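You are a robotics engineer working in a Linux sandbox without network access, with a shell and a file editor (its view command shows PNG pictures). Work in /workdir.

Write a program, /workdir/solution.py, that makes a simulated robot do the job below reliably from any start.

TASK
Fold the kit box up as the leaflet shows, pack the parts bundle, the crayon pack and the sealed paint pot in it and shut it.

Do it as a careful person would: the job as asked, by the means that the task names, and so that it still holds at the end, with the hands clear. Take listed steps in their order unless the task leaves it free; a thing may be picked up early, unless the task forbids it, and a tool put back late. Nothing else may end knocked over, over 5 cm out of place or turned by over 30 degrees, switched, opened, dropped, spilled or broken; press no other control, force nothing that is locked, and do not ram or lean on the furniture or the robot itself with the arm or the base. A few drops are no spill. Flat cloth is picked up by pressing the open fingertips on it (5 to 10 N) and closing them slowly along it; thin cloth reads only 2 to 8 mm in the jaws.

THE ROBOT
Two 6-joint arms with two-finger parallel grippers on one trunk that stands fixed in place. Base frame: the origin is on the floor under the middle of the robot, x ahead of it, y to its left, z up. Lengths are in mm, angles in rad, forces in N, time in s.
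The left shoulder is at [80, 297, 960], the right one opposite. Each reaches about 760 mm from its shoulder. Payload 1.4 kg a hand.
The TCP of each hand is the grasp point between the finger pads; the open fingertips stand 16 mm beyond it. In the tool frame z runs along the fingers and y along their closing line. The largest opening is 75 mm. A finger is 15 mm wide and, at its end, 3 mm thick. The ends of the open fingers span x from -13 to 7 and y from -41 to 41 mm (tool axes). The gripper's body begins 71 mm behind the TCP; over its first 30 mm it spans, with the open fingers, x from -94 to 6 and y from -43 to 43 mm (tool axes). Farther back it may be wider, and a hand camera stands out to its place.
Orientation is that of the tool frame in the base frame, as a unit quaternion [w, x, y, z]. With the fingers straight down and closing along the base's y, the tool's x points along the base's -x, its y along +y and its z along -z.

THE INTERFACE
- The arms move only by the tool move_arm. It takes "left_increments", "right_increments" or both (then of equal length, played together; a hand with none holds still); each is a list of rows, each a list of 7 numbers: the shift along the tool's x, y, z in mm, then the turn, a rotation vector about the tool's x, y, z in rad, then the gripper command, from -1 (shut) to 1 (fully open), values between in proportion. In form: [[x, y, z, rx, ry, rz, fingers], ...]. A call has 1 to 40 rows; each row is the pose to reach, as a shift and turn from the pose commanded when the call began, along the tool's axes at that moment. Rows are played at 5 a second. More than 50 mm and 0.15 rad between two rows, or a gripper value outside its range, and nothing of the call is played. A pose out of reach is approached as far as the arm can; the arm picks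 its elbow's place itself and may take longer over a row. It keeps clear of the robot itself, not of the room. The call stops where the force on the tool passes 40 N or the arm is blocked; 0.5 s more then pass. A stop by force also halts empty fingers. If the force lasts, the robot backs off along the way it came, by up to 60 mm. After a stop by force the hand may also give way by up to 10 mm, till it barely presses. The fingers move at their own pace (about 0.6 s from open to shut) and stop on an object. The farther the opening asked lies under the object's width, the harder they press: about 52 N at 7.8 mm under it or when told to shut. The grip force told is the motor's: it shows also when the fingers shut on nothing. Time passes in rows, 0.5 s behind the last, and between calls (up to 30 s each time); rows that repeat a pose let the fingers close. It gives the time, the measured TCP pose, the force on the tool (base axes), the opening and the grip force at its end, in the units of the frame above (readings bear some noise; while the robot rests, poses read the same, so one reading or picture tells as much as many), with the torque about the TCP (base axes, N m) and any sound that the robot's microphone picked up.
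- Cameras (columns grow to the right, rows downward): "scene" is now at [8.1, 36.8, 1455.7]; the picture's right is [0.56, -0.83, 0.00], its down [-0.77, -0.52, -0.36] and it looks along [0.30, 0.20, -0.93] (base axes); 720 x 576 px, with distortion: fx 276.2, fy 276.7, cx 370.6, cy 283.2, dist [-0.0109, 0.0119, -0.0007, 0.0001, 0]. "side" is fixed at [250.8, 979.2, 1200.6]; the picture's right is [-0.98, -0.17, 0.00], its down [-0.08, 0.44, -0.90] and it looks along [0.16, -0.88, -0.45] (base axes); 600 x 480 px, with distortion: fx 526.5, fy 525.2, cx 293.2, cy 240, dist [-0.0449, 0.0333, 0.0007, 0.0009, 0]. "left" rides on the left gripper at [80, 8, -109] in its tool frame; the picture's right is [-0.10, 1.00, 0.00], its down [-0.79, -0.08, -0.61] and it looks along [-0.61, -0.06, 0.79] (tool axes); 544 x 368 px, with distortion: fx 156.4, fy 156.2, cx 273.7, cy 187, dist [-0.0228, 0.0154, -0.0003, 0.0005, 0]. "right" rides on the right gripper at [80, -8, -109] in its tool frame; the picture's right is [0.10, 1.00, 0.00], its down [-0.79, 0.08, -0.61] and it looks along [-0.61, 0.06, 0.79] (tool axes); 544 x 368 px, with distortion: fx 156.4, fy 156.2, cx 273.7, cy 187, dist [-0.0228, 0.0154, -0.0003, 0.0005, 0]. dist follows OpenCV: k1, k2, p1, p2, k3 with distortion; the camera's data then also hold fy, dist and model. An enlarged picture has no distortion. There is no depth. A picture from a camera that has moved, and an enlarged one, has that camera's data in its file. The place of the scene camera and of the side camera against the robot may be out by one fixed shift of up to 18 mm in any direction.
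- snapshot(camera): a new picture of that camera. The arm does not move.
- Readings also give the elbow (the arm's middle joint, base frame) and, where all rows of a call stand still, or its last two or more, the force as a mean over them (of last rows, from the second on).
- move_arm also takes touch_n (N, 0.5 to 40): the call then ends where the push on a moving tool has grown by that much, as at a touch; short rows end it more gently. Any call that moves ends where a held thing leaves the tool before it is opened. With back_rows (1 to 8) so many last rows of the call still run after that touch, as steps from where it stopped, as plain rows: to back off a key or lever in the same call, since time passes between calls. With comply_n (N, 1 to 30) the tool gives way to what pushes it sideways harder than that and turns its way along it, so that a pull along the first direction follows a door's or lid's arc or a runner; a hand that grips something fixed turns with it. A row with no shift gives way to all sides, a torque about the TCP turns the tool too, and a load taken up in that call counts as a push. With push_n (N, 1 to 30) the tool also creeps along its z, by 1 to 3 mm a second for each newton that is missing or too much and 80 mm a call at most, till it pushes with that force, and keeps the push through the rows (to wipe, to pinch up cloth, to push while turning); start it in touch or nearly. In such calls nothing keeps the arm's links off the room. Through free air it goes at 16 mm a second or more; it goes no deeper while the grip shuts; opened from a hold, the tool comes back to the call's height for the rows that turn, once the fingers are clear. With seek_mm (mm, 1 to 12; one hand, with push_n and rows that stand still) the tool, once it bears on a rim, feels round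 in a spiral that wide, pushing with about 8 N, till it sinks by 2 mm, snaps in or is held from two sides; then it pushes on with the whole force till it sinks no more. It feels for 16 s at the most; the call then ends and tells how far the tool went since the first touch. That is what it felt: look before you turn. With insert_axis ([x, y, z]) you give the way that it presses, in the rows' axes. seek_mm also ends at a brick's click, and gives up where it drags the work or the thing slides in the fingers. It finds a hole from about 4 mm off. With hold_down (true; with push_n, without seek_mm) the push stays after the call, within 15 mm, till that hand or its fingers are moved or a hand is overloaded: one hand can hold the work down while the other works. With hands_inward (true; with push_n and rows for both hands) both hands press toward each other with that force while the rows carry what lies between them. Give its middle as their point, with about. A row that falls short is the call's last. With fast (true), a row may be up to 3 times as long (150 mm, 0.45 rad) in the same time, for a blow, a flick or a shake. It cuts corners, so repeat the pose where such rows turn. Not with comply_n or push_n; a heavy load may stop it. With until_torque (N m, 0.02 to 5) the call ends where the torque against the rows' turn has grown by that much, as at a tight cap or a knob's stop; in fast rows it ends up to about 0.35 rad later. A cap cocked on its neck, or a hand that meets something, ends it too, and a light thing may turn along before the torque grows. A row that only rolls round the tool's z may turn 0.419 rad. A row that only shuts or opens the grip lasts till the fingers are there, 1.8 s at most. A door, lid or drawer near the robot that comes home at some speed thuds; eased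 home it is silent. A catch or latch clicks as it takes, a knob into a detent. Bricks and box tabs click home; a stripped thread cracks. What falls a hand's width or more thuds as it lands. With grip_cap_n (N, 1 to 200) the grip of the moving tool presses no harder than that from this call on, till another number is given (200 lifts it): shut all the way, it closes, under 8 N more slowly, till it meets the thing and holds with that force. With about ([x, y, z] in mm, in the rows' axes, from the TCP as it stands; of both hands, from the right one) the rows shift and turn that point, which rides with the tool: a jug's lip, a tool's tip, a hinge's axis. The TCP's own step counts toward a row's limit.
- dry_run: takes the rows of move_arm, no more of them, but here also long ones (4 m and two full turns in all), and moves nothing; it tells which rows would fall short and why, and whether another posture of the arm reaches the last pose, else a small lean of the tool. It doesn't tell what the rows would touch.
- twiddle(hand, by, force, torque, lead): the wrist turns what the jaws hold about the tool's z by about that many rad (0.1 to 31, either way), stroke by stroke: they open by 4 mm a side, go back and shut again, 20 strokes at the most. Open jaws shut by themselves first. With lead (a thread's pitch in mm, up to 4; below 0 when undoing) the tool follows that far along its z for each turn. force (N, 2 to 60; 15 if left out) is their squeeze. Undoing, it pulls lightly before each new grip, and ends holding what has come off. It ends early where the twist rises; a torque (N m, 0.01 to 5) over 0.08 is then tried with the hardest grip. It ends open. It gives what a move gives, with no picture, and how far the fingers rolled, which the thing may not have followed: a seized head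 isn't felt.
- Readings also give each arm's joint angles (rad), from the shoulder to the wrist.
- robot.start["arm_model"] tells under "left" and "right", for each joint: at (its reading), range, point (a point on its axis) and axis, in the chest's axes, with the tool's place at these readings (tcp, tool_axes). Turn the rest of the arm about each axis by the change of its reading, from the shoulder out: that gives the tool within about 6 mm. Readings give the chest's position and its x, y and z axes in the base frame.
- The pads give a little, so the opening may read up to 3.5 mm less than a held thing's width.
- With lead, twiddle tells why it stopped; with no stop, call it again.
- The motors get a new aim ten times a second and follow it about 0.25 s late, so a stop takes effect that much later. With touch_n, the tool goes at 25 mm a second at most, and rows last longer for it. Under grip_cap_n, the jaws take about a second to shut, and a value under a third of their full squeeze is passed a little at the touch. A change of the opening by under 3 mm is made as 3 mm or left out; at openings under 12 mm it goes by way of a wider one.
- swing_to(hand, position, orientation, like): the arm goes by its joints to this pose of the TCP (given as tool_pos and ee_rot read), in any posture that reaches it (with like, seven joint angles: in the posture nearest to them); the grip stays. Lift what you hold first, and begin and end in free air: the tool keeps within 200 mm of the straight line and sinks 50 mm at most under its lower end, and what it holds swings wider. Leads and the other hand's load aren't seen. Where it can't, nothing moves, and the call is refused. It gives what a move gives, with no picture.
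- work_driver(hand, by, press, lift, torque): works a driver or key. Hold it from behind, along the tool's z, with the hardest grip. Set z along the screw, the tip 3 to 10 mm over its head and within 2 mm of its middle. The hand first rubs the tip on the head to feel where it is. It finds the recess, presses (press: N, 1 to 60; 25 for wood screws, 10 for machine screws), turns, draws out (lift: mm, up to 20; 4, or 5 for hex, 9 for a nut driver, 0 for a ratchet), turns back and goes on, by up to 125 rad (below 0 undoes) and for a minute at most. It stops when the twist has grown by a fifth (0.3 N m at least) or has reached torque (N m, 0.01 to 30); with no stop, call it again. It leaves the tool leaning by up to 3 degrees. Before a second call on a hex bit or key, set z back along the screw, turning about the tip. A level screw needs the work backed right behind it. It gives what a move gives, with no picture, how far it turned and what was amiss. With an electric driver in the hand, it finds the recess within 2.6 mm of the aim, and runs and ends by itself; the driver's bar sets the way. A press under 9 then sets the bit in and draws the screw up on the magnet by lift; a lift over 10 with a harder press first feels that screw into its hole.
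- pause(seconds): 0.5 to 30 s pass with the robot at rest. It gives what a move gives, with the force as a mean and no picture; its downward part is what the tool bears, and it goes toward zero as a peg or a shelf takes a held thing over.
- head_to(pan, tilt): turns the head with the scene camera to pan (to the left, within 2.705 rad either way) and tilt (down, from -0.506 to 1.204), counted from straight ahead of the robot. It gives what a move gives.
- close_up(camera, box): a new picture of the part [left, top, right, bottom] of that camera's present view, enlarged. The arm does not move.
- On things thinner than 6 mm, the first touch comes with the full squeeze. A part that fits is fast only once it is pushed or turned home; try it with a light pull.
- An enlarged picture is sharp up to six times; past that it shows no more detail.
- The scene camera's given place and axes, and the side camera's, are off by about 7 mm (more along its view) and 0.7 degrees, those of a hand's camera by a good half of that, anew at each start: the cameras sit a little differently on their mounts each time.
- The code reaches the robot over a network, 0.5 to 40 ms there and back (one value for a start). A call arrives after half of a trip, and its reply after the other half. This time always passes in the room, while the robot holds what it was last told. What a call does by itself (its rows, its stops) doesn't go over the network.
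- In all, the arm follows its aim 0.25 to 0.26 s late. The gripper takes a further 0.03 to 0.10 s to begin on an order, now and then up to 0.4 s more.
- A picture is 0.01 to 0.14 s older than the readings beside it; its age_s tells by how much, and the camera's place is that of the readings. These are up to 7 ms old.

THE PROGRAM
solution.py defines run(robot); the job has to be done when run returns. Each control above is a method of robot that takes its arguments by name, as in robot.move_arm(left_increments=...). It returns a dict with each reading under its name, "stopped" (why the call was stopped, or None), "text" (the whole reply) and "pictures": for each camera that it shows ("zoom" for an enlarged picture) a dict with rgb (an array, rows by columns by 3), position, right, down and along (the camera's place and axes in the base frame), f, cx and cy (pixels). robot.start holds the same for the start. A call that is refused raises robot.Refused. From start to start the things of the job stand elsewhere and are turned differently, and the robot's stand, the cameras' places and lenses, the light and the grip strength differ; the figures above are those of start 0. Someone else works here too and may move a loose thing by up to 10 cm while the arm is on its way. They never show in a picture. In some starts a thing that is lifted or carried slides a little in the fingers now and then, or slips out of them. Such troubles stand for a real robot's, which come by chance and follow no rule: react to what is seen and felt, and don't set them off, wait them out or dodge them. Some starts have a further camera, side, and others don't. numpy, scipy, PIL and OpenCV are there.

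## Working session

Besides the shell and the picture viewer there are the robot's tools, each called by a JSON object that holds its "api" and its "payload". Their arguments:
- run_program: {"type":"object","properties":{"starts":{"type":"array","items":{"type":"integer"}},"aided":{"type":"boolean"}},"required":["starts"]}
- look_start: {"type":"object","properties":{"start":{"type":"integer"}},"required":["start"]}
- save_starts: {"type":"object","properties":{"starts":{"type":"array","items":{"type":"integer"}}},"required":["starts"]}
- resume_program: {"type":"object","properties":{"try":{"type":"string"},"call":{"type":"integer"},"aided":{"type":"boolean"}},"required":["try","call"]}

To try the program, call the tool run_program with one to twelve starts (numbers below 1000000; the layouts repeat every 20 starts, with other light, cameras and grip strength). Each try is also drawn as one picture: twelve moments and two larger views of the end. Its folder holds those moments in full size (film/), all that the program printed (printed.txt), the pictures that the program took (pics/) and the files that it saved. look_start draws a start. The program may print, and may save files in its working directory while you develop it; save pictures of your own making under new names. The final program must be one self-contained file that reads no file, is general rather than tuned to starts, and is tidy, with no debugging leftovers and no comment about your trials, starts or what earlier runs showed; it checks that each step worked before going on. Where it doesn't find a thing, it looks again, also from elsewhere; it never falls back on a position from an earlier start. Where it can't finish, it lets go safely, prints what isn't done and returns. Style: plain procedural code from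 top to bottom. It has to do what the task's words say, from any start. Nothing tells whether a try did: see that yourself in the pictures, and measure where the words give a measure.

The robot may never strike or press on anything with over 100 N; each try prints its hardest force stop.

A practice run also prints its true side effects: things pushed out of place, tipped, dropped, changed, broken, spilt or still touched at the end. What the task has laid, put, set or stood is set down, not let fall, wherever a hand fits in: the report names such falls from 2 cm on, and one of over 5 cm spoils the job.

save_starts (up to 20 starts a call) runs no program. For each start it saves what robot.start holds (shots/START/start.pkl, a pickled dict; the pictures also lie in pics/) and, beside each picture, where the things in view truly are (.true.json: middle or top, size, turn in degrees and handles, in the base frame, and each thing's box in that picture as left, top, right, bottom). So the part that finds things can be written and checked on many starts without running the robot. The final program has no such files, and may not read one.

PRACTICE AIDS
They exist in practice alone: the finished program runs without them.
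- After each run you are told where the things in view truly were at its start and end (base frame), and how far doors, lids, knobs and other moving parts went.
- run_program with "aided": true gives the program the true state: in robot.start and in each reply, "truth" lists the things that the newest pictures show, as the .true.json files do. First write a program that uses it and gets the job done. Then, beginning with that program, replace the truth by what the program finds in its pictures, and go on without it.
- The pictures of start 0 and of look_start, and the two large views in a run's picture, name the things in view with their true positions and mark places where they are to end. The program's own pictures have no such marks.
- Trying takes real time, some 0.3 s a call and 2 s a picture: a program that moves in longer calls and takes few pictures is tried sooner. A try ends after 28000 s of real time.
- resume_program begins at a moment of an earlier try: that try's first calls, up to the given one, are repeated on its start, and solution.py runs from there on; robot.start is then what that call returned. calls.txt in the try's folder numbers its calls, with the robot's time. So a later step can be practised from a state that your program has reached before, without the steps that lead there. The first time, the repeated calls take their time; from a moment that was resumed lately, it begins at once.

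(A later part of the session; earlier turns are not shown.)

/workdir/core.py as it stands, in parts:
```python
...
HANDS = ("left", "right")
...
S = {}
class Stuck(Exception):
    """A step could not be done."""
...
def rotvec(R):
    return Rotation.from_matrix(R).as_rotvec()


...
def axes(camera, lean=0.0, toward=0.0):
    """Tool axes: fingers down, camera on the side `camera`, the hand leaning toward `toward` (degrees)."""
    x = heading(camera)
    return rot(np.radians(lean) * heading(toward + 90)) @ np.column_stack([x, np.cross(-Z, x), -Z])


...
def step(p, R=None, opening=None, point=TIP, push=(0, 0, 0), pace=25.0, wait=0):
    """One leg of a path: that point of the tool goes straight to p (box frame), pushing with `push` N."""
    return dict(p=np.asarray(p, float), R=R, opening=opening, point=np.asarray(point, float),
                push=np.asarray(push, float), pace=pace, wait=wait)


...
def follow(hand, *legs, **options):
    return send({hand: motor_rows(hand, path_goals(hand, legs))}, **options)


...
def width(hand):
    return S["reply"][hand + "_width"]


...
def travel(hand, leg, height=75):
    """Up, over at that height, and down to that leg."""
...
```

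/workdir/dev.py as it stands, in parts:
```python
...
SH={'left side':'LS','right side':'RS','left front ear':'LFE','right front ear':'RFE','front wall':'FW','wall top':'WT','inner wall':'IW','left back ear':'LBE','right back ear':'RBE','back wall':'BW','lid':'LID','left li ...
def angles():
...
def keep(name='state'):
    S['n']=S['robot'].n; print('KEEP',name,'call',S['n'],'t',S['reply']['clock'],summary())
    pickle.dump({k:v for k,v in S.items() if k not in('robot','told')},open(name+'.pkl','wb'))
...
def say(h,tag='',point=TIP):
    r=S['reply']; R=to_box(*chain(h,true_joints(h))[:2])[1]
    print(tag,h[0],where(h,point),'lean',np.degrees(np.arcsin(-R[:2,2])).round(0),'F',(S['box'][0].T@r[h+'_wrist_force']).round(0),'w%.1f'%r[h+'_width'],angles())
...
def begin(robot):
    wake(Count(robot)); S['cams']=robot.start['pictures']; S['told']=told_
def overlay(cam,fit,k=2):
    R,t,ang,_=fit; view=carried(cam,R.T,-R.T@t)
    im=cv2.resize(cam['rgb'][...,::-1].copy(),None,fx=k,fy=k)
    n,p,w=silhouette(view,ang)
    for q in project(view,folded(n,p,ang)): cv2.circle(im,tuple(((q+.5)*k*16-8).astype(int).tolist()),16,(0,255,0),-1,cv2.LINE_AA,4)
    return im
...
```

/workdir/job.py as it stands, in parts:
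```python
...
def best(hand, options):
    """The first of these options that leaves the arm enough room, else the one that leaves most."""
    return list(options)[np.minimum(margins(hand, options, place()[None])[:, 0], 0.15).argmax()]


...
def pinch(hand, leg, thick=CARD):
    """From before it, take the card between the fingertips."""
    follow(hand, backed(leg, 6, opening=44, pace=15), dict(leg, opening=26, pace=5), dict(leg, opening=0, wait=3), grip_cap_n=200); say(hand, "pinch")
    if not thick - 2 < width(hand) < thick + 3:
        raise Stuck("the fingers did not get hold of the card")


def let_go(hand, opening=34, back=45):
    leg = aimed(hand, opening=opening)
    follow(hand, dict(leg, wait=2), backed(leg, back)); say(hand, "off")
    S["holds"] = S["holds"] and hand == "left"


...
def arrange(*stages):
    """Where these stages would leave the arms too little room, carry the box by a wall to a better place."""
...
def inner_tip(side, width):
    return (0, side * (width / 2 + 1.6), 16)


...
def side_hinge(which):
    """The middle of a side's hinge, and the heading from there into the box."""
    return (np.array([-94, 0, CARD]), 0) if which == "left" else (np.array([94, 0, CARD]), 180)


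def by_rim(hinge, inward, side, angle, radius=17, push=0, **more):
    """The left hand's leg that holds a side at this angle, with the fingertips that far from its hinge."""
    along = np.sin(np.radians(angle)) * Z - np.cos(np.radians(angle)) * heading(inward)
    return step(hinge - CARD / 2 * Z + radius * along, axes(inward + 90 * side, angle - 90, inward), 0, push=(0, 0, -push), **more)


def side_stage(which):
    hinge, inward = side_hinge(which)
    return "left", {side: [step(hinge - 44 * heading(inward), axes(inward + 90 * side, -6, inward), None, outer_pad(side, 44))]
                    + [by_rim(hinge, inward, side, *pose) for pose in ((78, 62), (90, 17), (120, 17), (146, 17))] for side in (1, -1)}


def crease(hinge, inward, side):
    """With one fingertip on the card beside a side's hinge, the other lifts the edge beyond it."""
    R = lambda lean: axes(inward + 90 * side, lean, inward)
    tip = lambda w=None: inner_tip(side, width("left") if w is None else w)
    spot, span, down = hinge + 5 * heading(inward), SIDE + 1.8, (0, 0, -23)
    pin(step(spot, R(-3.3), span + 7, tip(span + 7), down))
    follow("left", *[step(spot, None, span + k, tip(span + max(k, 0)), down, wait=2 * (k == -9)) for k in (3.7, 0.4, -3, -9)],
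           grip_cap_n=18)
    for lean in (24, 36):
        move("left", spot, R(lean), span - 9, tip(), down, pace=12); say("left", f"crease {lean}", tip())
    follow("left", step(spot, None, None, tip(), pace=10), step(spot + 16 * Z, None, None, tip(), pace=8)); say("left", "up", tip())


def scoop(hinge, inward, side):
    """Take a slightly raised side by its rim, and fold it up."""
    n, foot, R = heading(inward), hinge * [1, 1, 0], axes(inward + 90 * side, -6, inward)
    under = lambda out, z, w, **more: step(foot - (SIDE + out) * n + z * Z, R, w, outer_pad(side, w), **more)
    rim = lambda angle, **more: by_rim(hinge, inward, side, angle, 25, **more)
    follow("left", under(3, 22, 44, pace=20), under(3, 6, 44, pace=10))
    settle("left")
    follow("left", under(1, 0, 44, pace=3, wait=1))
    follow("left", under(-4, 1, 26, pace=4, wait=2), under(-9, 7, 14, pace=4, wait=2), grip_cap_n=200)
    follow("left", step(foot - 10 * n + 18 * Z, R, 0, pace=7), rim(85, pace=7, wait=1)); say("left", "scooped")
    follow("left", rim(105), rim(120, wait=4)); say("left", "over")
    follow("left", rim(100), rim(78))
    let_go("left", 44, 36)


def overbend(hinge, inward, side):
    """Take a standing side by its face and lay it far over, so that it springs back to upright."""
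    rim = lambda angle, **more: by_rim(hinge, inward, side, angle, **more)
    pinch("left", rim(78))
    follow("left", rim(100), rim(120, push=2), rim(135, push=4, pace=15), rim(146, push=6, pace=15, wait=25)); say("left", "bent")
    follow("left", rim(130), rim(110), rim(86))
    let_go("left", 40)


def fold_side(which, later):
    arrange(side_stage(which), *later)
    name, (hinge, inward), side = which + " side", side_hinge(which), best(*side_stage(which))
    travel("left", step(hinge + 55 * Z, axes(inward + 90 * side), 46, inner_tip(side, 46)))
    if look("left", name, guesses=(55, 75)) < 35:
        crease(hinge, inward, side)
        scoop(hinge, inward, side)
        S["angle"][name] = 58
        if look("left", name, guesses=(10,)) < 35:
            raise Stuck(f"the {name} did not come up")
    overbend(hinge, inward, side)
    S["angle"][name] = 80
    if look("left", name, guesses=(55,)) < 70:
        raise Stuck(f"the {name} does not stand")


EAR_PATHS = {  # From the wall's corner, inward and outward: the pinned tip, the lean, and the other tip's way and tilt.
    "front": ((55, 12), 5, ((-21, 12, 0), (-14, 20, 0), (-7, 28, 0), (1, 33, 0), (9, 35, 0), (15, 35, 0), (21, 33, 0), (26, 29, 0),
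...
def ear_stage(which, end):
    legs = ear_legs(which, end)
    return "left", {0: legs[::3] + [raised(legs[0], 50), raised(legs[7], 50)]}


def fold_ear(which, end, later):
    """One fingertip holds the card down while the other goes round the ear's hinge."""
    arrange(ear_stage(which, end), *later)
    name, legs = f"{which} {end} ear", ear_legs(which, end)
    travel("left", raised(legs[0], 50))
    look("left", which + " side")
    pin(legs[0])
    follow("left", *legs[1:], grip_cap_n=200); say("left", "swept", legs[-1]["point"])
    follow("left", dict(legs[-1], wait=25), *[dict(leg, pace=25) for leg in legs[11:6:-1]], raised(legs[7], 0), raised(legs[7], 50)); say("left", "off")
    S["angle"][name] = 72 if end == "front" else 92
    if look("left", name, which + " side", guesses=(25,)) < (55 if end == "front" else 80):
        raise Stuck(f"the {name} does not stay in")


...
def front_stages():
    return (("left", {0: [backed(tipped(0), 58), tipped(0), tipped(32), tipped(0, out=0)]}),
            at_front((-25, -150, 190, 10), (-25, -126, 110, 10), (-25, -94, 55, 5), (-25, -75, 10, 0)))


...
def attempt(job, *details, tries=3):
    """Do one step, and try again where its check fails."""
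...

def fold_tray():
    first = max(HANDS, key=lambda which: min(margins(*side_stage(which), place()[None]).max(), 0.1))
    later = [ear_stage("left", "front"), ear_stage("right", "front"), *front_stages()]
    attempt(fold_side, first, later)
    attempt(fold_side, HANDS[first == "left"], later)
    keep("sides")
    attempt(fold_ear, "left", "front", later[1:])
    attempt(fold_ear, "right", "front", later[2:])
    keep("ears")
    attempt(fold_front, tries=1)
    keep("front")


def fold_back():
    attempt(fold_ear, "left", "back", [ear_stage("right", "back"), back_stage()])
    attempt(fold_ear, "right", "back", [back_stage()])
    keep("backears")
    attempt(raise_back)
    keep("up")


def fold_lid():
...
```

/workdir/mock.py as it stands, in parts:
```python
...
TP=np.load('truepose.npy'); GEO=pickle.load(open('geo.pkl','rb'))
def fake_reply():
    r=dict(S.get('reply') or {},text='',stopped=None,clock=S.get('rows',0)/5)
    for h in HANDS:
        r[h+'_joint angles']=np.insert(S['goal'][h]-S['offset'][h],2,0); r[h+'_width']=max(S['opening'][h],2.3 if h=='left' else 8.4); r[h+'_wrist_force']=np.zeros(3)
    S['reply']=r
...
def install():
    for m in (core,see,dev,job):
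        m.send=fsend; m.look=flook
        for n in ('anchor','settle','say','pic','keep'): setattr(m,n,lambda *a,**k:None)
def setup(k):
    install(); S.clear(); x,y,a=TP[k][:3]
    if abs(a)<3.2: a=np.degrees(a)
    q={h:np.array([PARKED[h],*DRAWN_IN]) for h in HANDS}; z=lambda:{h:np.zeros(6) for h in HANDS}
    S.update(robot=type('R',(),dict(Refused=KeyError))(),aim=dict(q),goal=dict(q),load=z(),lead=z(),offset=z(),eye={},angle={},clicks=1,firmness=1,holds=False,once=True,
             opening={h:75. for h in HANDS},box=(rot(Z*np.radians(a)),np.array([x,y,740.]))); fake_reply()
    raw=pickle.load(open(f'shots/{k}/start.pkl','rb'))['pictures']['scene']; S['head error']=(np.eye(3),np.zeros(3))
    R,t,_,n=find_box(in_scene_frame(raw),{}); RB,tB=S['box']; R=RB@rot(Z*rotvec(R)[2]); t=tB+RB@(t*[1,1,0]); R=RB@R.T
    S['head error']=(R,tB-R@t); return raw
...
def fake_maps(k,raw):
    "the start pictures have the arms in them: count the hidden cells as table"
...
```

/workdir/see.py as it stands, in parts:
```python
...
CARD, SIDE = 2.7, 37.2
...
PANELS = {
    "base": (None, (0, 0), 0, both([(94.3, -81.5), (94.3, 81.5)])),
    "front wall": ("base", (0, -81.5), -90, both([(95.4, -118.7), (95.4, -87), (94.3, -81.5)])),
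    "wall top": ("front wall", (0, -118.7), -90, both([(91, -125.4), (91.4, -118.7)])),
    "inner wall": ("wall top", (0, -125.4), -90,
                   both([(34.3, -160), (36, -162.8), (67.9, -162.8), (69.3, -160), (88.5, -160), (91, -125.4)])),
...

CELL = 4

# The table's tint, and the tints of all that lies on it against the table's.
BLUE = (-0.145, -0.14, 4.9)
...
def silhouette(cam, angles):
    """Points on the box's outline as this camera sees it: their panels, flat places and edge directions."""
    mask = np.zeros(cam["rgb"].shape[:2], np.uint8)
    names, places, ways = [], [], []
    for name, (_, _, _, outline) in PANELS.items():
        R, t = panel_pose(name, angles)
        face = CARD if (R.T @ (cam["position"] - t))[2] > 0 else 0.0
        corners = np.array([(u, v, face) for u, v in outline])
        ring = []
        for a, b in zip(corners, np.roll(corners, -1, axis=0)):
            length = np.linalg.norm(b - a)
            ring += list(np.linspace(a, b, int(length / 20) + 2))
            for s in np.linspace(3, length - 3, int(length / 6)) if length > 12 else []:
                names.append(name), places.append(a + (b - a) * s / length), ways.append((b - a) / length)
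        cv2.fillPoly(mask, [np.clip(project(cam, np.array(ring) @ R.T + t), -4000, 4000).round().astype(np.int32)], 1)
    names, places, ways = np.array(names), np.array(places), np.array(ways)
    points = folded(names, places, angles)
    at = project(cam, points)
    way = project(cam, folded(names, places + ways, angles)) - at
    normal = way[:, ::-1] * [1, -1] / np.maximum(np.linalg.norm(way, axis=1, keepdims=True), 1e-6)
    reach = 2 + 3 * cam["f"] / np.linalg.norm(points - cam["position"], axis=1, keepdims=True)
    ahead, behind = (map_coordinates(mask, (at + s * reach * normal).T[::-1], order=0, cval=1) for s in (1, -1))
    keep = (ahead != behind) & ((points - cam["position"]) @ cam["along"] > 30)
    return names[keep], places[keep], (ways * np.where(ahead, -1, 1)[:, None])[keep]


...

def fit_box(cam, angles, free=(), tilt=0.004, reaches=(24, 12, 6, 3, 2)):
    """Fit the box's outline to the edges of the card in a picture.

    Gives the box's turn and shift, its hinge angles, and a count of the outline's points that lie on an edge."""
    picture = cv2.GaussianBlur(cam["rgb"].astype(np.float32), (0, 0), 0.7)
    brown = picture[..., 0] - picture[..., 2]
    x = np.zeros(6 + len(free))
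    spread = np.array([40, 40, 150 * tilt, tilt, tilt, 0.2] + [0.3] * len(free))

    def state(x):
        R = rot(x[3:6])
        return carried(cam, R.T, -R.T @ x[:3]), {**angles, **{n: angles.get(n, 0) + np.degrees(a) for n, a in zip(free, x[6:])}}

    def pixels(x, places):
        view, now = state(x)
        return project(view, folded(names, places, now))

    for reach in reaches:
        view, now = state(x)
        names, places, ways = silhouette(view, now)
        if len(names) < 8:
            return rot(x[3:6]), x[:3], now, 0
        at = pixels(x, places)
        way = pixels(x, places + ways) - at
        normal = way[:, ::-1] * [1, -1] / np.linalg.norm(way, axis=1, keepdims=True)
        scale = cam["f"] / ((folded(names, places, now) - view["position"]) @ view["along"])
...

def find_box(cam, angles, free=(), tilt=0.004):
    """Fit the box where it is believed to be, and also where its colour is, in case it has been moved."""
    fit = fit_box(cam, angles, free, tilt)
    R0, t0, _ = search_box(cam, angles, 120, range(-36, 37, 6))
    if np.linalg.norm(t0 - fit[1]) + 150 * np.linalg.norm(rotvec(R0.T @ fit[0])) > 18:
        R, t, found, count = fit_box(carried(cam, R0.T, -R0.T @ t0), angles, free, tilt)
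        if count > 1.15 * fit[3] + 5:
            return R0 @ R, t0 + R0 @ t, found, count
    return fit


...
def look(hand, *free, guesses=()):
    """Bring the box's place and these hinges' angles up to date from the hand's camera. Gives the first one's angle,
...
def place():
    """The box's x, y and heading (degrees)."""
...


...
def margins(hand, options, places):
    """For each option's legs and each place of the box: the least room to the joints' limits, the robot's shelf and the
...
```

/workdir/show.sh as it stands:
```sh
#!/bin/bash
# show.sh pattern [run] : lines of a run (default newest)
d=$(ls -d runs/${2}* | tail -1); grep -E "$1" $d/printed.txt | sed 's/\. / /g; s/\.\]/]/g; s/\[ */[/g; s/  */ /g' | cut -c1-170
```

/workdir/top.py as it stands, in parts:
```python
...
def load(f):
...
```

```bash
cd /workdir && ./show.sh '.' 090 | cut -c1-130 | head -60; python3 mock.py 7 2>&1 | tail -5 | cut -c1-200
```

```text
 look40 l [98, 88, 42] [-1 -3] -0.1 err [-10 5] LS=3/0
pin l [-91 0.7 2.7] lean [-3 0] F [0 -1 20] w46.4 box 376,122,741 35 t0
crease 24 l [-93 2.6 1.2] lean [24 -1] F [-5 3 19] w34.2 LS=29 box 376,121,741 35 t0
crease 36 l [-93.3 2.3 0.5] lean [36 -1] F [-5 5 22] w32.7 LS=39 box 376,122,741 35 t0
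up l [-89.6 -1.3 22.8] lean [36 1] F [-1 -0 -3] w30.4 LS=15
scooped l [-93.8 -1.5 31 ] lean [-6 0] F [-1 1 -1] w1.9 LS=82 box 379,123,742 35 t0
over l [-79.1 -1.1 26.7] lean [30 0] F [1 -0 3] w1.9 LS=119 box 379,121,742 35 t0
off l [-105.8 -0.2 62.6] lean [-12 0] F [0 2 -3] w44.5 LS=62 box 378,122,742 35 t0
 look60 l [90, 88] [6 -3] 0.3 err [-6 2] LS=53/62
pinch l [-92.9 1.5 17.9] lean [-13 -0] F [-1 2 3] w2.3 LS=76 box 385,127,742 35 t0
bent l [-75.3 -0.5 10 ] lean [54 -1] F [-4 4 8] w2.3 LS=143 LFE=-15 LBE=-16 box 390,125,741 35 t0
off l [-98.3 -0.1 63.8] lean [-4 0] F [1 1 -4] w39.9 LS=83 LFE=-1 LBE=-3 box 382,124,742 35 t0
 look65 l [84, 80] [4 -2] 0.2 err [-6 2] LS=74/83
 place [376 122 35] 0.12 -> [360 130 36] [29 67 88 137]
 look70 l [59, 55, -1] [4 7] 0.1 err [-3 9] RS=28/0
pin l [89.1 -1.5 -1.9] lean [3 0] F [3 -3 21] w46.0 
crease 24 l [87.1 -2.5 -0.3] lean [-23 1] F [3 -3 19] w29.6 box 385,125,741 36 t0
crease 36 l [85.8 -2.8 -0.4] lean [-34 1] F [2 -2 21] w29.3 
up l [89.6 -0.2 20.9] lean [-37 -0] F [0 0 -3] w30.4 
scooped l [97.8 -0.8 28.5] lean [5 0] F [8 -9 -2] w0.0 box 381,123,742 36 t0
over l [81.3 1.1 23.2] lean [-30 0] F [2 -4 -2] w0.0 
off l [105.8 -1.8 61.7] lean [12 0] F [0 -2 -3] w43.7 
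 look87 l [63, 70] [-5 -1] 0.6 err [-7 8] RS=9/-0
FAIL fold_side right the right side did not come up
KEEP fail87 call 87 t 163.4 LS=83 box 381,123 36
 place [371 126 36] 0.18 -> [360 130 36] [29 67 88 137]
 look95 l [44, 42, -1] [3 -4] -0.5 err [-4 4] RS=30/-0
pin l [89.8 -1.2 -1.6] lean [3 0] F [-1 -2 19] w46.7 box 381,123,741 36 t0
crease 24 l [85.9 -3.1 -0 ] lean [-22 2] F [4 -3 18] w33.8 RS=25 box 383,124,741 36 t0
 ! stopped in row 4 (left hand): the held thing left the tool; the commanded p []
crease 36 l [88.1 -4.2 -0.2] lean [-34 2] F [3 -1 18] w29.3 RS=7 box 383,124,742 36 t0
up l [89.7 -1.2 21 ] lean [-37 0] F [0 -0 -3] w30.4 box 383,124,741 36 t0
scooped l [98.9 -0.4 28.1] lean [5 0] F [4 -4 -1] w0.0 RS=11 box 375,120,741 34 t0
over l [82.8 -0.1 23 ] lean [-30 0] F [2 -4 -3] w0.0 
off l [108.5 -2.1 63.4] lean [12 0] F [-3 4 -3] w44.1 
 look116 l [80, 90] [-9 4] -1.1 err [-6 8] RS=16/11
FAIL fold_side right the right side did not come up
KEEP fail116 call 116 t 208.1 LS=83 RS=11 box 375,120 34
 place [365 123 34] 0.21 -> [360 130 36] [29 67 88 137]
 look124 l [62, 56, -2] [3 2] -0.0 err [-4 10] RS=31/11
pin l [90.8 -0.4 -1.4] lean [3 0] F [-1 -0 20] w47.1 RS=6 box 375,120,742 35 t0
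crease 24 l [85 -2.4 0.3] lean [-22 1] F [5 -3 18] w32.7 RS=29 box 376,120,741 35 t0
crease 36 l [83.7 -0.9 -0.3] lean [-34 1] F [1 -4 21] w32.7 RS=40
up l [91.2 -0.5 22.1] lean [-36 -0] F [2 -1 -2] w30.0 RS=16 box 376,119,741 35 t0
scooped l [97.4 -1.5 31.1] lean [5 1] F [3 -4 -1] w1.9 RS=82 box 380,124,742 35 t0
over l [81.9 -2.9 30.1] lean [-30 1] F [1 -5 1] w1.9 RS=118 box 384,123,741 35 t0
off l [108.4 0.3 63.2] lean [12 0] F [5 -7 -2] w43.7 RS=62 box 382,123,741 34 t0
 look144 l [90, 29] [4 -4] -0.4 err [-7 7] RS=60/62
pinch l [93.6 -0.4 18.3] lean [13 0] F [2 -2 3] w2.3 RS=77 box 381,122,742 35 t0
bent l [77.5 -0.4 13.6] lean [-55 0] F [-3 -0 11] w2.3 RS=144 RFE=-19 RBE=-20 box 385,124,741 34 t0
off l [98.9 -3.5 67.1] lean [4 1] F [5 -8 -2] w40.3 RS=84 RFE=-6 RBE=-7 box 385,124,742 34 t0
 look149 l [64, 62] [3 -3] -0.4 err [-7 5] RS=82/84
KEEP sides call 149 t 264.0 LS=82 RS=84 RFE=-6 RBE=-7 box 385,124 34
 place [376 124 33] 0.13 -> [370 140 32] [26 105 76 147]
 look154 l [60] [-2 -3] 0.2 err [-9 2] LS=77/82
pin l [-40.1 -93.9 2.3] lean [5 1] F [1 -4 14] w74.9 
swept l [-45.4 -95.6 2.9] lean [6 -1] F [-1 -0 13] w38.4 LS=80 LFE=112 box 383,120,742 34 t0
off l [-55.3 -100.9 56.6] lean [4 3] F [-2 7 -3] w32.3 LFE=64 box 382,120,742 33 t0
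 look163 l [50, 45] [-0 -0] 0.0 err [-5 3] LFE=69/64 LS=70/79
 place [376 120 34] 0.11 -> [360 130 32] [30 100 87 134]
    ~~~~~~~^^^^^^^^^^^^^^^^^^^^^^^^^
  File "/workdir/job.py", line 526, in attempt
    print("FAIL", job.__name__, details[:2] if job != fold_side else details[0], str(trouble)[:90]); keep(f"fail{S['robot'].n}")  #dev
                                                                                                                 ^^^^^^^^^^^^
AttributeError: 'R' object has no attribute 'n'
```

```bash
cd /workdir && python3 v.py 090 70 95 124 163; ./show.sh '.' 090 | cut -c1-130 | sed -n '61,90p'
```

```text
70 [(59, array([ 4.,  7., -0.]), {'right side': 28}), (55, array([ 4.,  7., -0.]), {'right side': 29}), (-1, array([ 2.,  3., -0.]), {'right side': 80})] {'right side': 0}
95 [(44, array([ 3., -4., -0.]), {'right side': 30}), (42, array([ 3., -4., -0.]), {'right side': 30}), (-1, array([ 1.,  3., -0.]), {'right side': 80})] {'right side': 0}
124 [(62, array([ 3.,  2., -0.]), {'right side': 31}), (56, array([3., 3., 0.]), {'right side': 32}), (-2, array([ 1., -1., -0.]), {'right side': 80})] {'right side': 11}
163 [(50, array([-0., -0.,  0.]), {'left front ear': 69, 'left side': 70}), (45, array([-0.,  0.,  0.]), {'left front ear': 30, 'left side': 70})] {'left front ear': 64, 'left side': 79}
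 look168 l [42] [1 2] 0.1 err [-4 5] RS=85/84
pin l [39.4 -91.3 0.6] lean [-5 0] F [2 -5 14] w74.9 
swept l [44.7 -92.3 -0.2] lean [-6 -2] F [-3 6 16] w39.1 RS=79 RFE=134 box 387,122,742 34 t0
off l [53.2 -100.6 57.9] lean [-4 3] F [1 -4 -2] w31.5 RFE=77
 look177 l [15, 10] [10 -4] -0.1 err [1 2] RFE=68/77 RS=90/78
FAIL fold_ear ('right', 'front') the box is not to be seen
KEEP fail177 call 177 t 315.8 LS=79 RS=78 LFE=64 RFE=77 RBE=-7 box 387,122 34
 place [376 122 34] 0.12 -> [360 130 32] [30 100 87 134]
 look185 l [43] [6 -0] -0.1 err [-3 6] RS=81/78
pin l [39.5 -91 0.1] lean [-5 0] F [-3 6 14] w74.5 
swept l [44.6 -91.7 -0.2] lean [-6 -2] F [-5 7 15] w39.5 RS=76 RFE=138 box 391,123,742 34 t0
off l [54.7 -100.6 57 ] lean [-4 3] F [0 -0 -3] w31.9 RFE=82 box 391,124,742 34 t0
 look194 l [60, 57] [-2 -5] -0.1 err [-9 2] RFE=76/82 RS=74/76
KEEP ears call 194 t 343.8 LS=79 RS=76 LFE=64 RFE=82 RBE=-6 box 391,124 34
 place [383 121 33] 0.56 -> [383 121 33] [56 111 62 141]
 look198 l [14] [1 6] 1.0 err [-8 8] 
FAIL fold_front () the box is not to be seen
KEEP fail198 call 198 t 348.2 LS=79 RS=76 LFE=64 RFE=82 RBE=-6 box 391,124 34
END the box is not to be seen
 
```

View /workdir/pics/m.png

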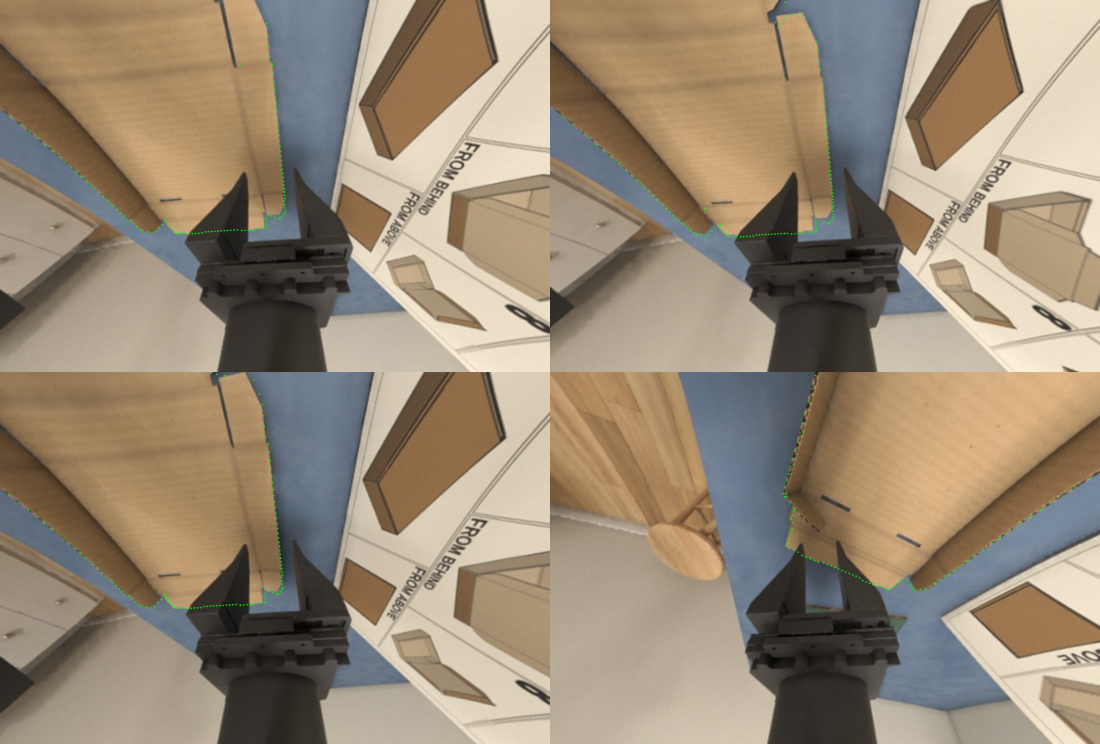

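```bash
cd /workdir && python3 - <<'E'
s=open('see.py').read()
s=s.replace('''def fit_box(cam, angles, free=(), tilt=0.004, reaches=(24, 12, 6, 3, 2)):
    """Fit the box's outline to the edges of the card in a picture.
''','''def fit_box(cam, angles, unknown=(), tilt=TILT):
    """Fit the box's outline to the edges of the card in a picture; folded hinges may be a little off, unknown ones far.
''').replace('''    x = np.zeros(6 + len(free))
    spread = np.array([40, 40, 150 * tilt, tilt, tilt, 0.2] + [0.3] * len(free))
''','''    free = [name for name in PANELS if name in unknown or angles.get(name, 0)]
    x = np.zeros(6 + len(free))
    spread = np.array([40, 40, 150 * tilt, tilt, tilt, 0.2] + [0.3 if name in unknown else ANG for name in free])
''').replace("for reach in reaches:","for reach in (24, 12, 6, 3, 2):").replace("def find_box(cam, angles, free=(), tilt=0.004):","def find_box(cam, angles, free=(), tilt=TILT):")
s=s.replace("CELL = 4\n","CELL = 4\nimport os; TILT=float(os.environ.get('TILT',0.008)); ANG=float(os.environ.get('ANG',0.04))\n")
open('see.py','w').write(s)
E
cat > relook2.py <<'E'
"fits with believed angles (true, rounded to the usual values)"
from dev import *
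from multiprocessing import Pool
def one(f):
    L=pickle.load(open(f,'rb')); cam=L['cam']; tr=L['true']
    bel={k:(0 if v<10 else 15 if v<30 else 60 if v<72 else 82) if 'side' in k else 72 for k,v in tr.items() if k in PANELS and v>10}
    unk=[k for k in L['free'] if 'ear' in k]
    t0=time.time(); R,t,a,n=find_box(cam,bel,unk); RB,tB=L['box']; b=L['tb']
    return f"{f[5:8]} {f[-7:-4]} n{n} {(RB.T@(tB+RB@t-[*b['centre'][:2],740]))[:2].round(0)} tilt {np.degrees(rotvec(R))[:2].round(1)} z{t[2]:.1f} "+' '.join(f"{SH[k]}={a[k]:.0f}/{tr[k]:.0f}" for k in bel)+' %.1fs'%(time.time()-t0)
with Pool(4) as p: print('\n'.join(p.map(one,[f for r in sys.argv[1:] for f in sorted(glob.glob(f'runs/{r}*/look*.pkl'))])))
E
nproc; export OMP_NUM_THREADS=1 OPENBLAS_NUM_THREADS=1; python3 relook2.py 090 | sed 's/\. / /g; s/\.\]/]/g; s/\[ */[/g; s/  */ /g'
```

```text
2
090 040 n100 [-10 5] tilt [-0.4 -0 ] z0.8 0.4s
090 060 n93 [-9 6] tilt [-0.3 -0.4] z1.8 LS=59/62 0.4s
090 065 n83 [-9 4] tilt [-0.1 -0.5] z1.6 LS=80/83 0.5s
090 070 n89 [-8 7] tilt [0.1 -0.2] z-1.0 LS=82/83 0.7s
090 087 n92 [-8 8] tilt [0.2 0 ] z0.1 LS=81/83 0.5s
090 095 n96 [-10 7] tilt [0.2 -0.1] z-1.5 LS=82/83 0.7s
090 116 n99 [-7 9] tilt [0.3 0.2] z0.4 LS=82/83 RS=14/11 0.4s
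090 124 n90 [-9 8] tilt [0.2 -0.1] z-0.8 LS=82/83 RS=14/11 0.7s
090 144 n93 [-8 7] tilt [0.3 0.1] z0.7 LS=81/82 RS=59/62 0.5s
090 149 n66 [-8 5] tilt [0.3 0.3] z0.7 LS=80/82 RS=81/84 0.4s
090 154 n62 [-11 2] tilt [-0.2 -0.1] z1.0 LS=81/82 RS=81/84 0.3s
090 163 n61 [-9 5] tilt [-0 -0.4] z2.0 LS=77/79 LFE=65/64 RS=80/84 0.4s
090 168 n47 [-7 5] tilt [0 0.1] z0.9 LS=80/79 LFE=72/64 RS=81/84 0.4s
090 177 n56 [-8 3] tilt [-0 0.5] z1.8 LS=79/79 LFE=72/64 RS=77/78 RFE=71/77 0.4s
090 185 n53 [-6 7] tilt [0.1 0.3] z1.1 LS=80/79 LFE=72/64 RS=78/78 RFE=72/77 0.4s
090 194 n14 [-7 1] tilt [0.1 0.5] z2.2 LS=79/79 LFE=72/64 RS=78/76 RFE=70/82 0.3s
090 198 n59 [-9 8] tilt [0.2 -0.2] z-0.7 LS=82/79 LFE=72/64 RS=82/76 RFE=72/82 0.4s
```

```bash
cd /workdir && cat > /tmp/a.py <<'E'
import sys; sys.path.insert(0,'/workdir')
from dev import *
ims=[]
for n,bel,unk in ((194,{'left side':82,'right side':82,'left front ear':72,'right front ear':72},['right front ear']),(168,{'left side':82,'right side':82,'left front ear':72},[])):
    L=pickle.load(open(f'runs/090_start18/look{n}.pkl','rb')); f=find_box(L['cam'],bel,unk); print(f[3]); ims.append(overlay(L['cam'],f,2)[:520,200:1000])
cv2.imwrite('pics/m.png',np.vstack(ims))
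E
python3 /tmp/a.py
```

```text
14
47
```

View /workdir/pics/m.png

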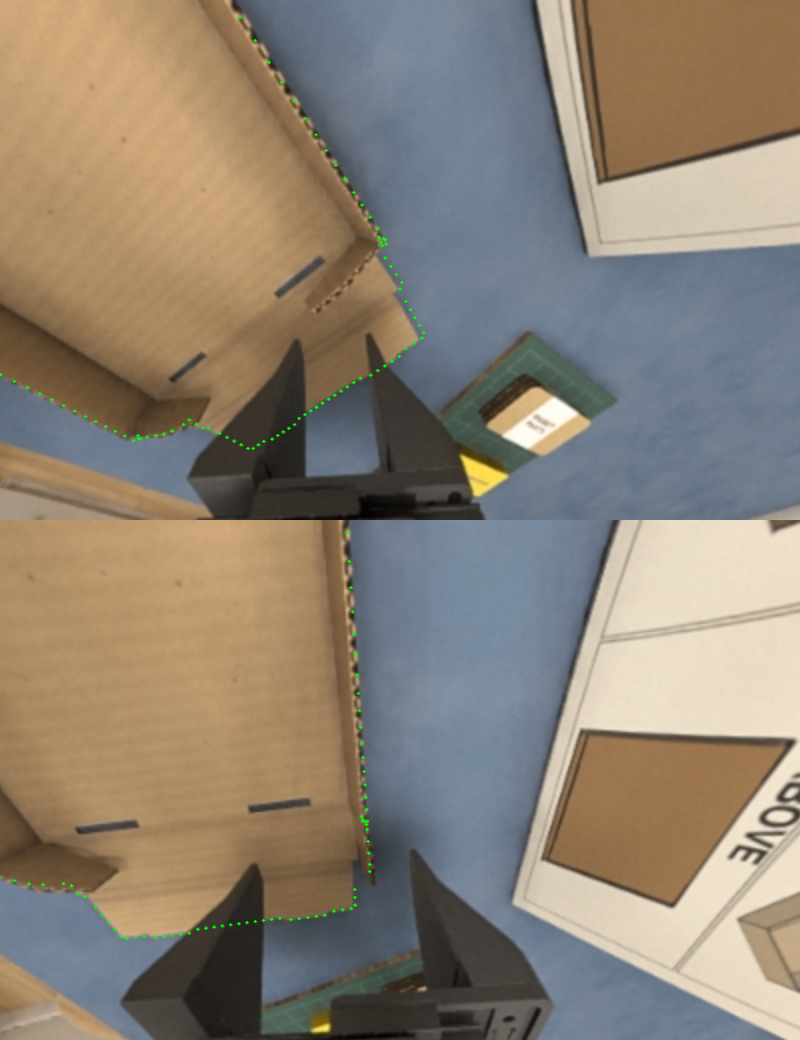

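```bash
cd /workdir && python3 - <<'E'
s=open('see.py').read()
old=s[s.index("        face = CARD if (R.T"):s.index("        cv2.fillPoly(mask, [np.clip(project")]
new='''        eye, flat, ring = R.T @ (cam["position"] - t), np.pad(outline, ((0, 0), (0, 1))), []
        for a, b in zip(flat, np.roll(flat, -1, axis=0)):
            length, across = np.linalg.norm(b - a), np.cross(b - a, Z)
            rim_shows = across @ (eye - a) * (across @ (a - flat.mean(axis=0))) > 0
            a, b = np.array([a, b]) + CARD * Z * ((eye[2] > 0) != rim_shows)
            ring += list(np.linspace(a, b, int(length / 20) + 2))
            for s in np.linspace(3, length - 3, int(length / 6)) if length > 12 else []:
                names.append(name), places.append(a + (b - a) * s / length), ways.append((b - a) / length)
'''
s=s.replace(old,new)
s=s.replace('''    brown = picture[..., 0] - picture[..., 2]
''','''    brown = cv2.morphologyEx(picture[..., 0] - picture[..., 2], cv2.MORPH_CLOSE, np.ones((5, 5)))
''')
open('see.py','w').write(s)
E
export OMP_NUM_THREADS=1 OPENBLAS_NUM_THREADS=1; python3 relook2.py 090 | sed 's/\. / /g; s/\.\]/]/g; s/\[ */[/g; s/  */ /g'
```

```text
090 040 n99 [-10 5] tilt [-0.3 -0 ] z0.8 0.4s
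090 060 n94 [-8 3] tilt [-0.1 -0.2] z1.2 LS=60/62 0.6s
090 065 n86 [-8 3] tilt [-0.1 -0.3] z0.8 LS=81/83 0.6s
090 070 n87 [-8 7] tilt [-0 -0.3] z-1.8 LS=84/83 0.9s
090 087 n91 [-9 8] tilt [0.2 -0.2] z-0.3 LS=83/83 0.6s
090 095 n95 [-10 7] tilt [0.1 -0.3] z-2.0 LS=84/83 0.6s
090 116 n102 [-8 8] tilt [0.2 -0.1] z-0.6 LS=83/83 RS=14/11 0.7s
090 124 n92 [-9 8] tilt [0.1 -0.4] z-1.6 LS=84/83 RS=15/11 1.0s
090 144 n91 [-10 7] tilt [0.2 -0.2] z-0.1 LS=83/82 RS=61/62 0.6s
090 149 n65 [-9 5] tilt [0.3 -0 ] z-0.3 LS=83/82 RS=80/84 0.6s
090 154 n63 [-10 2] tilt [-0.2 0.1] z-0.2 LS=83/82 RS=83/84 0.4s
090 163 n58 [-9 5] tilt [-0.1 -0.2] z1.0 LS=81/79 LFE=70/64 RS=81/84 0.5s
090 168 n52 [-8 5] tilt [0.1 -0.1] z-0.2 LS=82/79 LFE=72/64 RS=83/84 0.4s
090 177 n59 [-9 3] tilt [-0 0.2] z1.1 LS=80/79 LFE=72/64 RS=80/78 RFE=73/77 0.5s
090 185 n57 [-6 6] tilt [0.2 0 ] z-0.0 LS=82/79 LFE=72/64 RS=80/78 RFE=72/77 0.4s
090 194 n55 [-9 2] tilt [-0.1 0.3] z1.0 LS=80/79 LFE=72/64 RS=78/76 RFE=75/82 0.3s
090 198 n35 [-10 7] tilt [0 -0.3] z-1.0 LS=82/79 LFE=72/64 RS=82/76 RFE=72/82 0.4s
```

```bash
cd /workdir && python3 - <<'E'
s=open('job.py').read()
a=s.index("def fold_side("); b=s.index("EAR_PATHS =")
s=s[:a]+'''def fold_side(which, later):
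    arrange(side_stage(which), *later)
    name, (hinge, inward), side = which + " side", side_hinge(which), best(*side_stage(which))
    travel("left", step(hinge + 55 * Z, axes(inward + 90 * side), 46, inner_tip(side, 46)))
    look("left")
    if S["angle"].get(name, 0) < 35:
        held = crease(hinge, inward, side)
        S["angle"][name] = 15 if held else 5
        if not held or not scoop(hinge, inward, side):
            raise Stuck(f"the {name} did not come up")
        S["angle"][name] = 58
        look("left")
    overbend(hinge, inward, side)
    S["angle"][name] = 82


'''+s[b:]
s=s.replace('''    """With one fingertip on the card beside a side's hinge, the other lifts the edge beyond it."""''','''    """With one fingertip on the card beside a side's hinge, the other lifts the edge beyond it. Tells whether it held."""''')
s=s.replace('''    follow("left", step(spot, None, None, tip(), pace=10), step(spot + 16 * Z, None, None, tip(), pace=8)); say("left", "up", tip())
''','''    held = width("left") > span - 7.7
    follow("left", step(spot, None, None, tip(), pace=10), step(spot + 16 * Z, None, None, tip(), pace=8)); say("left", "up", tip())
    return held
''').replace("SIDE + 1.8, (0, 0, -23)","SIDE + 1.8, (0, 0, -25)").replace("grip_cap_n=18","grip_cap_n=19")
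s=s.replace('''    """Take a slightly raised side by its rim, and fold it up."""''','''    """Take a slightly raised side by its rim, and fold it up. Tells whether the fingers had it."""''')
s=s.replace('''    follow("left", rim(100), rim(78))
    let_go("left", 44, 36)
''','''    held = width("left") > 0.8
    follow("left", rim(100), rim(78))
    let_go("left", 44, 36)
    return held
''')
s=s.replace('''    follow("left", rim(130), rim(110), rim(86))
    let_go("left", 40)
''','''    held = width("left") > 0.8
    follow("left", rim(130), rim(110), rim(86))
    let_go("left", 40)
    if not held:
        raise Stuck("the side slipped out of the fingers")
''')
s=s.replace("attempt(fold_side, first, later)","attempt(fold_side, first, later, tries=5)").replace('''attempt(fold_side, HANDS[first == "left"], later)''','''attempt(fold_side, HANDS[first == "left"], later, tries=5)''')
s=s.replace('look("left", which + " side")\n    pin','look("left")\n    pin').replace('look("left", name, which + " side", guesses=(25,))','look("left", name, guesses=(25,))')
open('job.py','w').write(s)
s=open('mock.py').read()
s=s.replace("dict(Refused=KeyError)","dict(Refused=KeyError,n=0)").replace("    install(); S.clear()","    install(); job.crease=lambda *a:(CR(*a),True)[1]; S.clear()").replace("def fake_reply","CR=job.crease\ndef fake_reply")
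open('mock.py','w').write(s)
E
export OMP_NUM_THREADS=1 OPENBLAS_NUM_THREADS=1; python3 mock.py 7 8 9 10 11 12 13 14 15 16 17 18 19 2>&1 | grep -E "STUCK|==|  !" | cut -c1-200 | tr '\n' ' ' | sed 's/  */ /g'
cat > solution.py <<'E'
import sys,traceback; sys.path.insert(0,'/workdir')
from job import *
def run(robot):
    try:
        begin(robot); attempt(calibrate); keep('cal')
        fold_tray(); fold_back(); fold_lid(); attempt(shut,tries=1); keep('shut')
    except Stuck as e: print('END',e)
    except Exception: traceback.print_exc(file=sys.stdout)
    print('\n'*1200+' '*1200)
E
```

```text
== 7 [380. 55. 29.] ! [107. -0. 61.] [ 0.4 1.3 0.5 1.5 1.4 -0.7] [380.4 55.1 740. ] STUCK the left hand can't reach its work [('FAIL', 'fold_side', 'right', "the left hand can't reach its work")] == 8 [393. 165. 44.] == 9 [341. 171. 47.] == 10 [404. 273. 20.] == 11 [336. 211. 39.] == 12 [363. 231. 13.] == 13 [333. 202. 69.] == 14 [377. 249. 68.] == 15 [390. 110. 19.] ! [107. 0. 61.] [ 0.4 1.3 0.4 1.6 1.4 -0.9] [390.4 110. 740. ] STUCK the left hand can't reach its work [('FAIL', 'fold_side', 'right', "the left hand can't reach its work")] == 16 [311. 93. 24.] == 17 [368. 93. 31.] == 18 [376. 122. 35.] == 19 [366. 97. 21.] 
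```

```bash
cd /workdir && python3 - <<'E'
s=open('job.py').read()
s=s.replace("axes(inward + 90 * side, angle - 90, inward), 0, push=(0, 0, -push), **more)","axes(inward + 90 * side, max(angle - 90, -4), inward), 0,\n                push=(0, 0, -push), **more)")
s=s.replace("for pose in ((78, 62), (90, 17)","for pose in ((76, 58), (90, 17)").replace('pinch("left", rim(78))','pinch("left", rim(70))').replace("rim(100), rim(78))\n    let_go(\"left\", 44, 36)","rim(100), rim(76))\n    let_go(\"left\", 44, 33)")
open('job.py','w').write(s)
E
export OMP_NUM_THREADS=1 OPENBLAS_NUM_THREADS=1; python3 mock.py 2 4 7 15  2>&1 | grep -E "STUCK|==|  !|side" | cut -c1-200 | tr '\n' ' ' | sed 's/  */ /g'
```

```text
== 2 [422. 123. 72.] [422. 123. 72.] -0.45 -> [370. 140. 52.] [ 28. 51. 116. 165.] for fold_side == 4 [431. 137. 54.] [431. 137. 54.] -0.29 -> [380. 160. 52.] [26. 61. 53. 80.] for fold_side == 7 [380. 55. 29.] [380. 55. 29.] -0.28 -> [350. 110. 36.] [ 26. 91. 62. 111.] for fold_side == 15 [390. 110. 19.] [390. 110. 19.] -0.22 -> [350. 110. 36.] [ 26. 91. 45. 108.] for fold_side 
```

```bash
cd /workdir && cat > /tmp/a.py <<'E'
import sys; sys.path.insert(0,'/workdir')
from mock import *
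for k in range(20):
    fake_maps(k,setup(k)); print(k,place().round(),[ (w[0],(100*margins(*side_stage(w),place()[None])[:,0]).round()) for w in HANDS])
for k in (7,15,16):
    fake_maps(k,setup(k))
    for w in HANDS: print(k,w,[[int(100*margins('left',{0:[l]},place()[None])[0,0]) for l in legs] for legs in side_stage(w)[1].values()])
E
python3 /tmp/a.py | sed 's/array//g; s/\. / /g; s/\.\]/]/g; s/\[ */[/g; s/  */ /g; s/\.,/,/g'
```

```text
0 [360 256 23] [('l', ([5, -25])), ('r', ([12, 51]))]
1 [347 184 37] [('l', ([23, -97])), ('r', ([-46, 59]))]
2 [422 123 72] [('l', ([40, -100])), ('r', ([-97, 34]))]
3 [323 158 63] [('l', ([18, -108])), ('r', ([-103, 59]))]
4 [431 137 54] [('l', ([19, -106])), ('r', ([-100, 30]))]
5 [300 151 25] [('l', ([-12, -99])), ('r', ([-43, 49]))]
6 [407 192 53] [('l', ([21, -107])), ('r', ([-77, 49]))]
7 [380 55 29] [('l', ([-8, -100])), ('r', ([-62, 13]))]
8 [393 165 44] [('l', ([16, -104])), ('r', ([-64, 48]))]
9 [341 171 47] [('l', ([21, -107])), ('r', ([-90, 47]))]
10 [404 273 20] [('l', ([-16, -6])), ('r', ([22, 33]))]
11 [336 211 39] [('l', ([12, -97])), ('r', ([-42, 35]))]
12 [363 231 13] [('l', ([-0, -6])), ('r', ([20, 50]))]
13 [333 202 69] [('l', ([36, -103])), ('r', ([-108, 59]))]
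14 [377 249 68] [('l', ([51, -99])), ('r', ([-107, 36]))]
15 [390 110 19] [('l', ([-22, -63])), ('r', ([-21, 12]))]
16 [311 93 24] [('l', ([-9, -105])), ('r', ([-60, 57]))]
17 [368 93 31] [('l', ([9, -101])), ('r', ([-60, 42]))]
18 [376 122 35] [('l', ([12, -101])), ('r', ([-59, 46]))]
19 [366 97 21] [('l', ([-5, -78])), ('r', ([-32, 32]))]
7 left [[56, 66, 76, 48, -7], [-99, -95, -87, -54, -17]]
7 right [[-33, -36, -41, -57, -61], [12, 15, 38, 100, 59]]
15 left [[70, 81, 89, 42, -21], [-62, -57, -49, -19, 1]]
15 right [[-6, -8, -11, -21, -15], [11, 17, 46, 112, 72]]
16 left [[-8, 26, 24, 55, 25], [-104, -98, -88, -47, -8]]
16 right [[-23, -26, -31, -51, -60], [66, 57, 78, 104, 59]]
```

```bash
cd /workdir && python3 - <<'E'
s=open('job.py').read()
a=s.index("def fold_tray():"); b=s.index('    keep("sides")')
s=s[:a]+'''def fold_tray():
    later = [side_stage("left"), ear_stage("left", "front"), ear_stage("right", "front"), *front_stages()]
    attempt(fold_side, "right", [], tries=5)
    attempt(fold_side, "left", later[1:], tries=5)
'''+s[b:]
s=s.replace('''    later = [side_stage("left"), ear''','''    later = [ear''').replace('''"left", later[1:], tries=5)''','''"left", later, tries=5)''')
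open('job.py','w').write(s)
E
export OMP_NUM_THREADS=1 OPENBLAS_NUM_THREADS=1; python3 mock.py 0 1 2 3 4 5 6 7 8 9 10 11 12 13 14 15 16 17 18 19  2>&1 | grep -E "STUCK|  !|ok" | cut -c1-200 | tr '\n' ' ' | sed 's/  */ /g'
```

```text
 ok 415 s ok 404 s ok 420 s ok 411 s ok 411 s ok 412 s ok 404 s ok 415 s ok 403 s ok 410 s ok 420 s ok 409 s ok 418 s ok 419 s ok 412 s ok 414 s ok 411 s ok 414 s ok 403 s ok 414 s 
```

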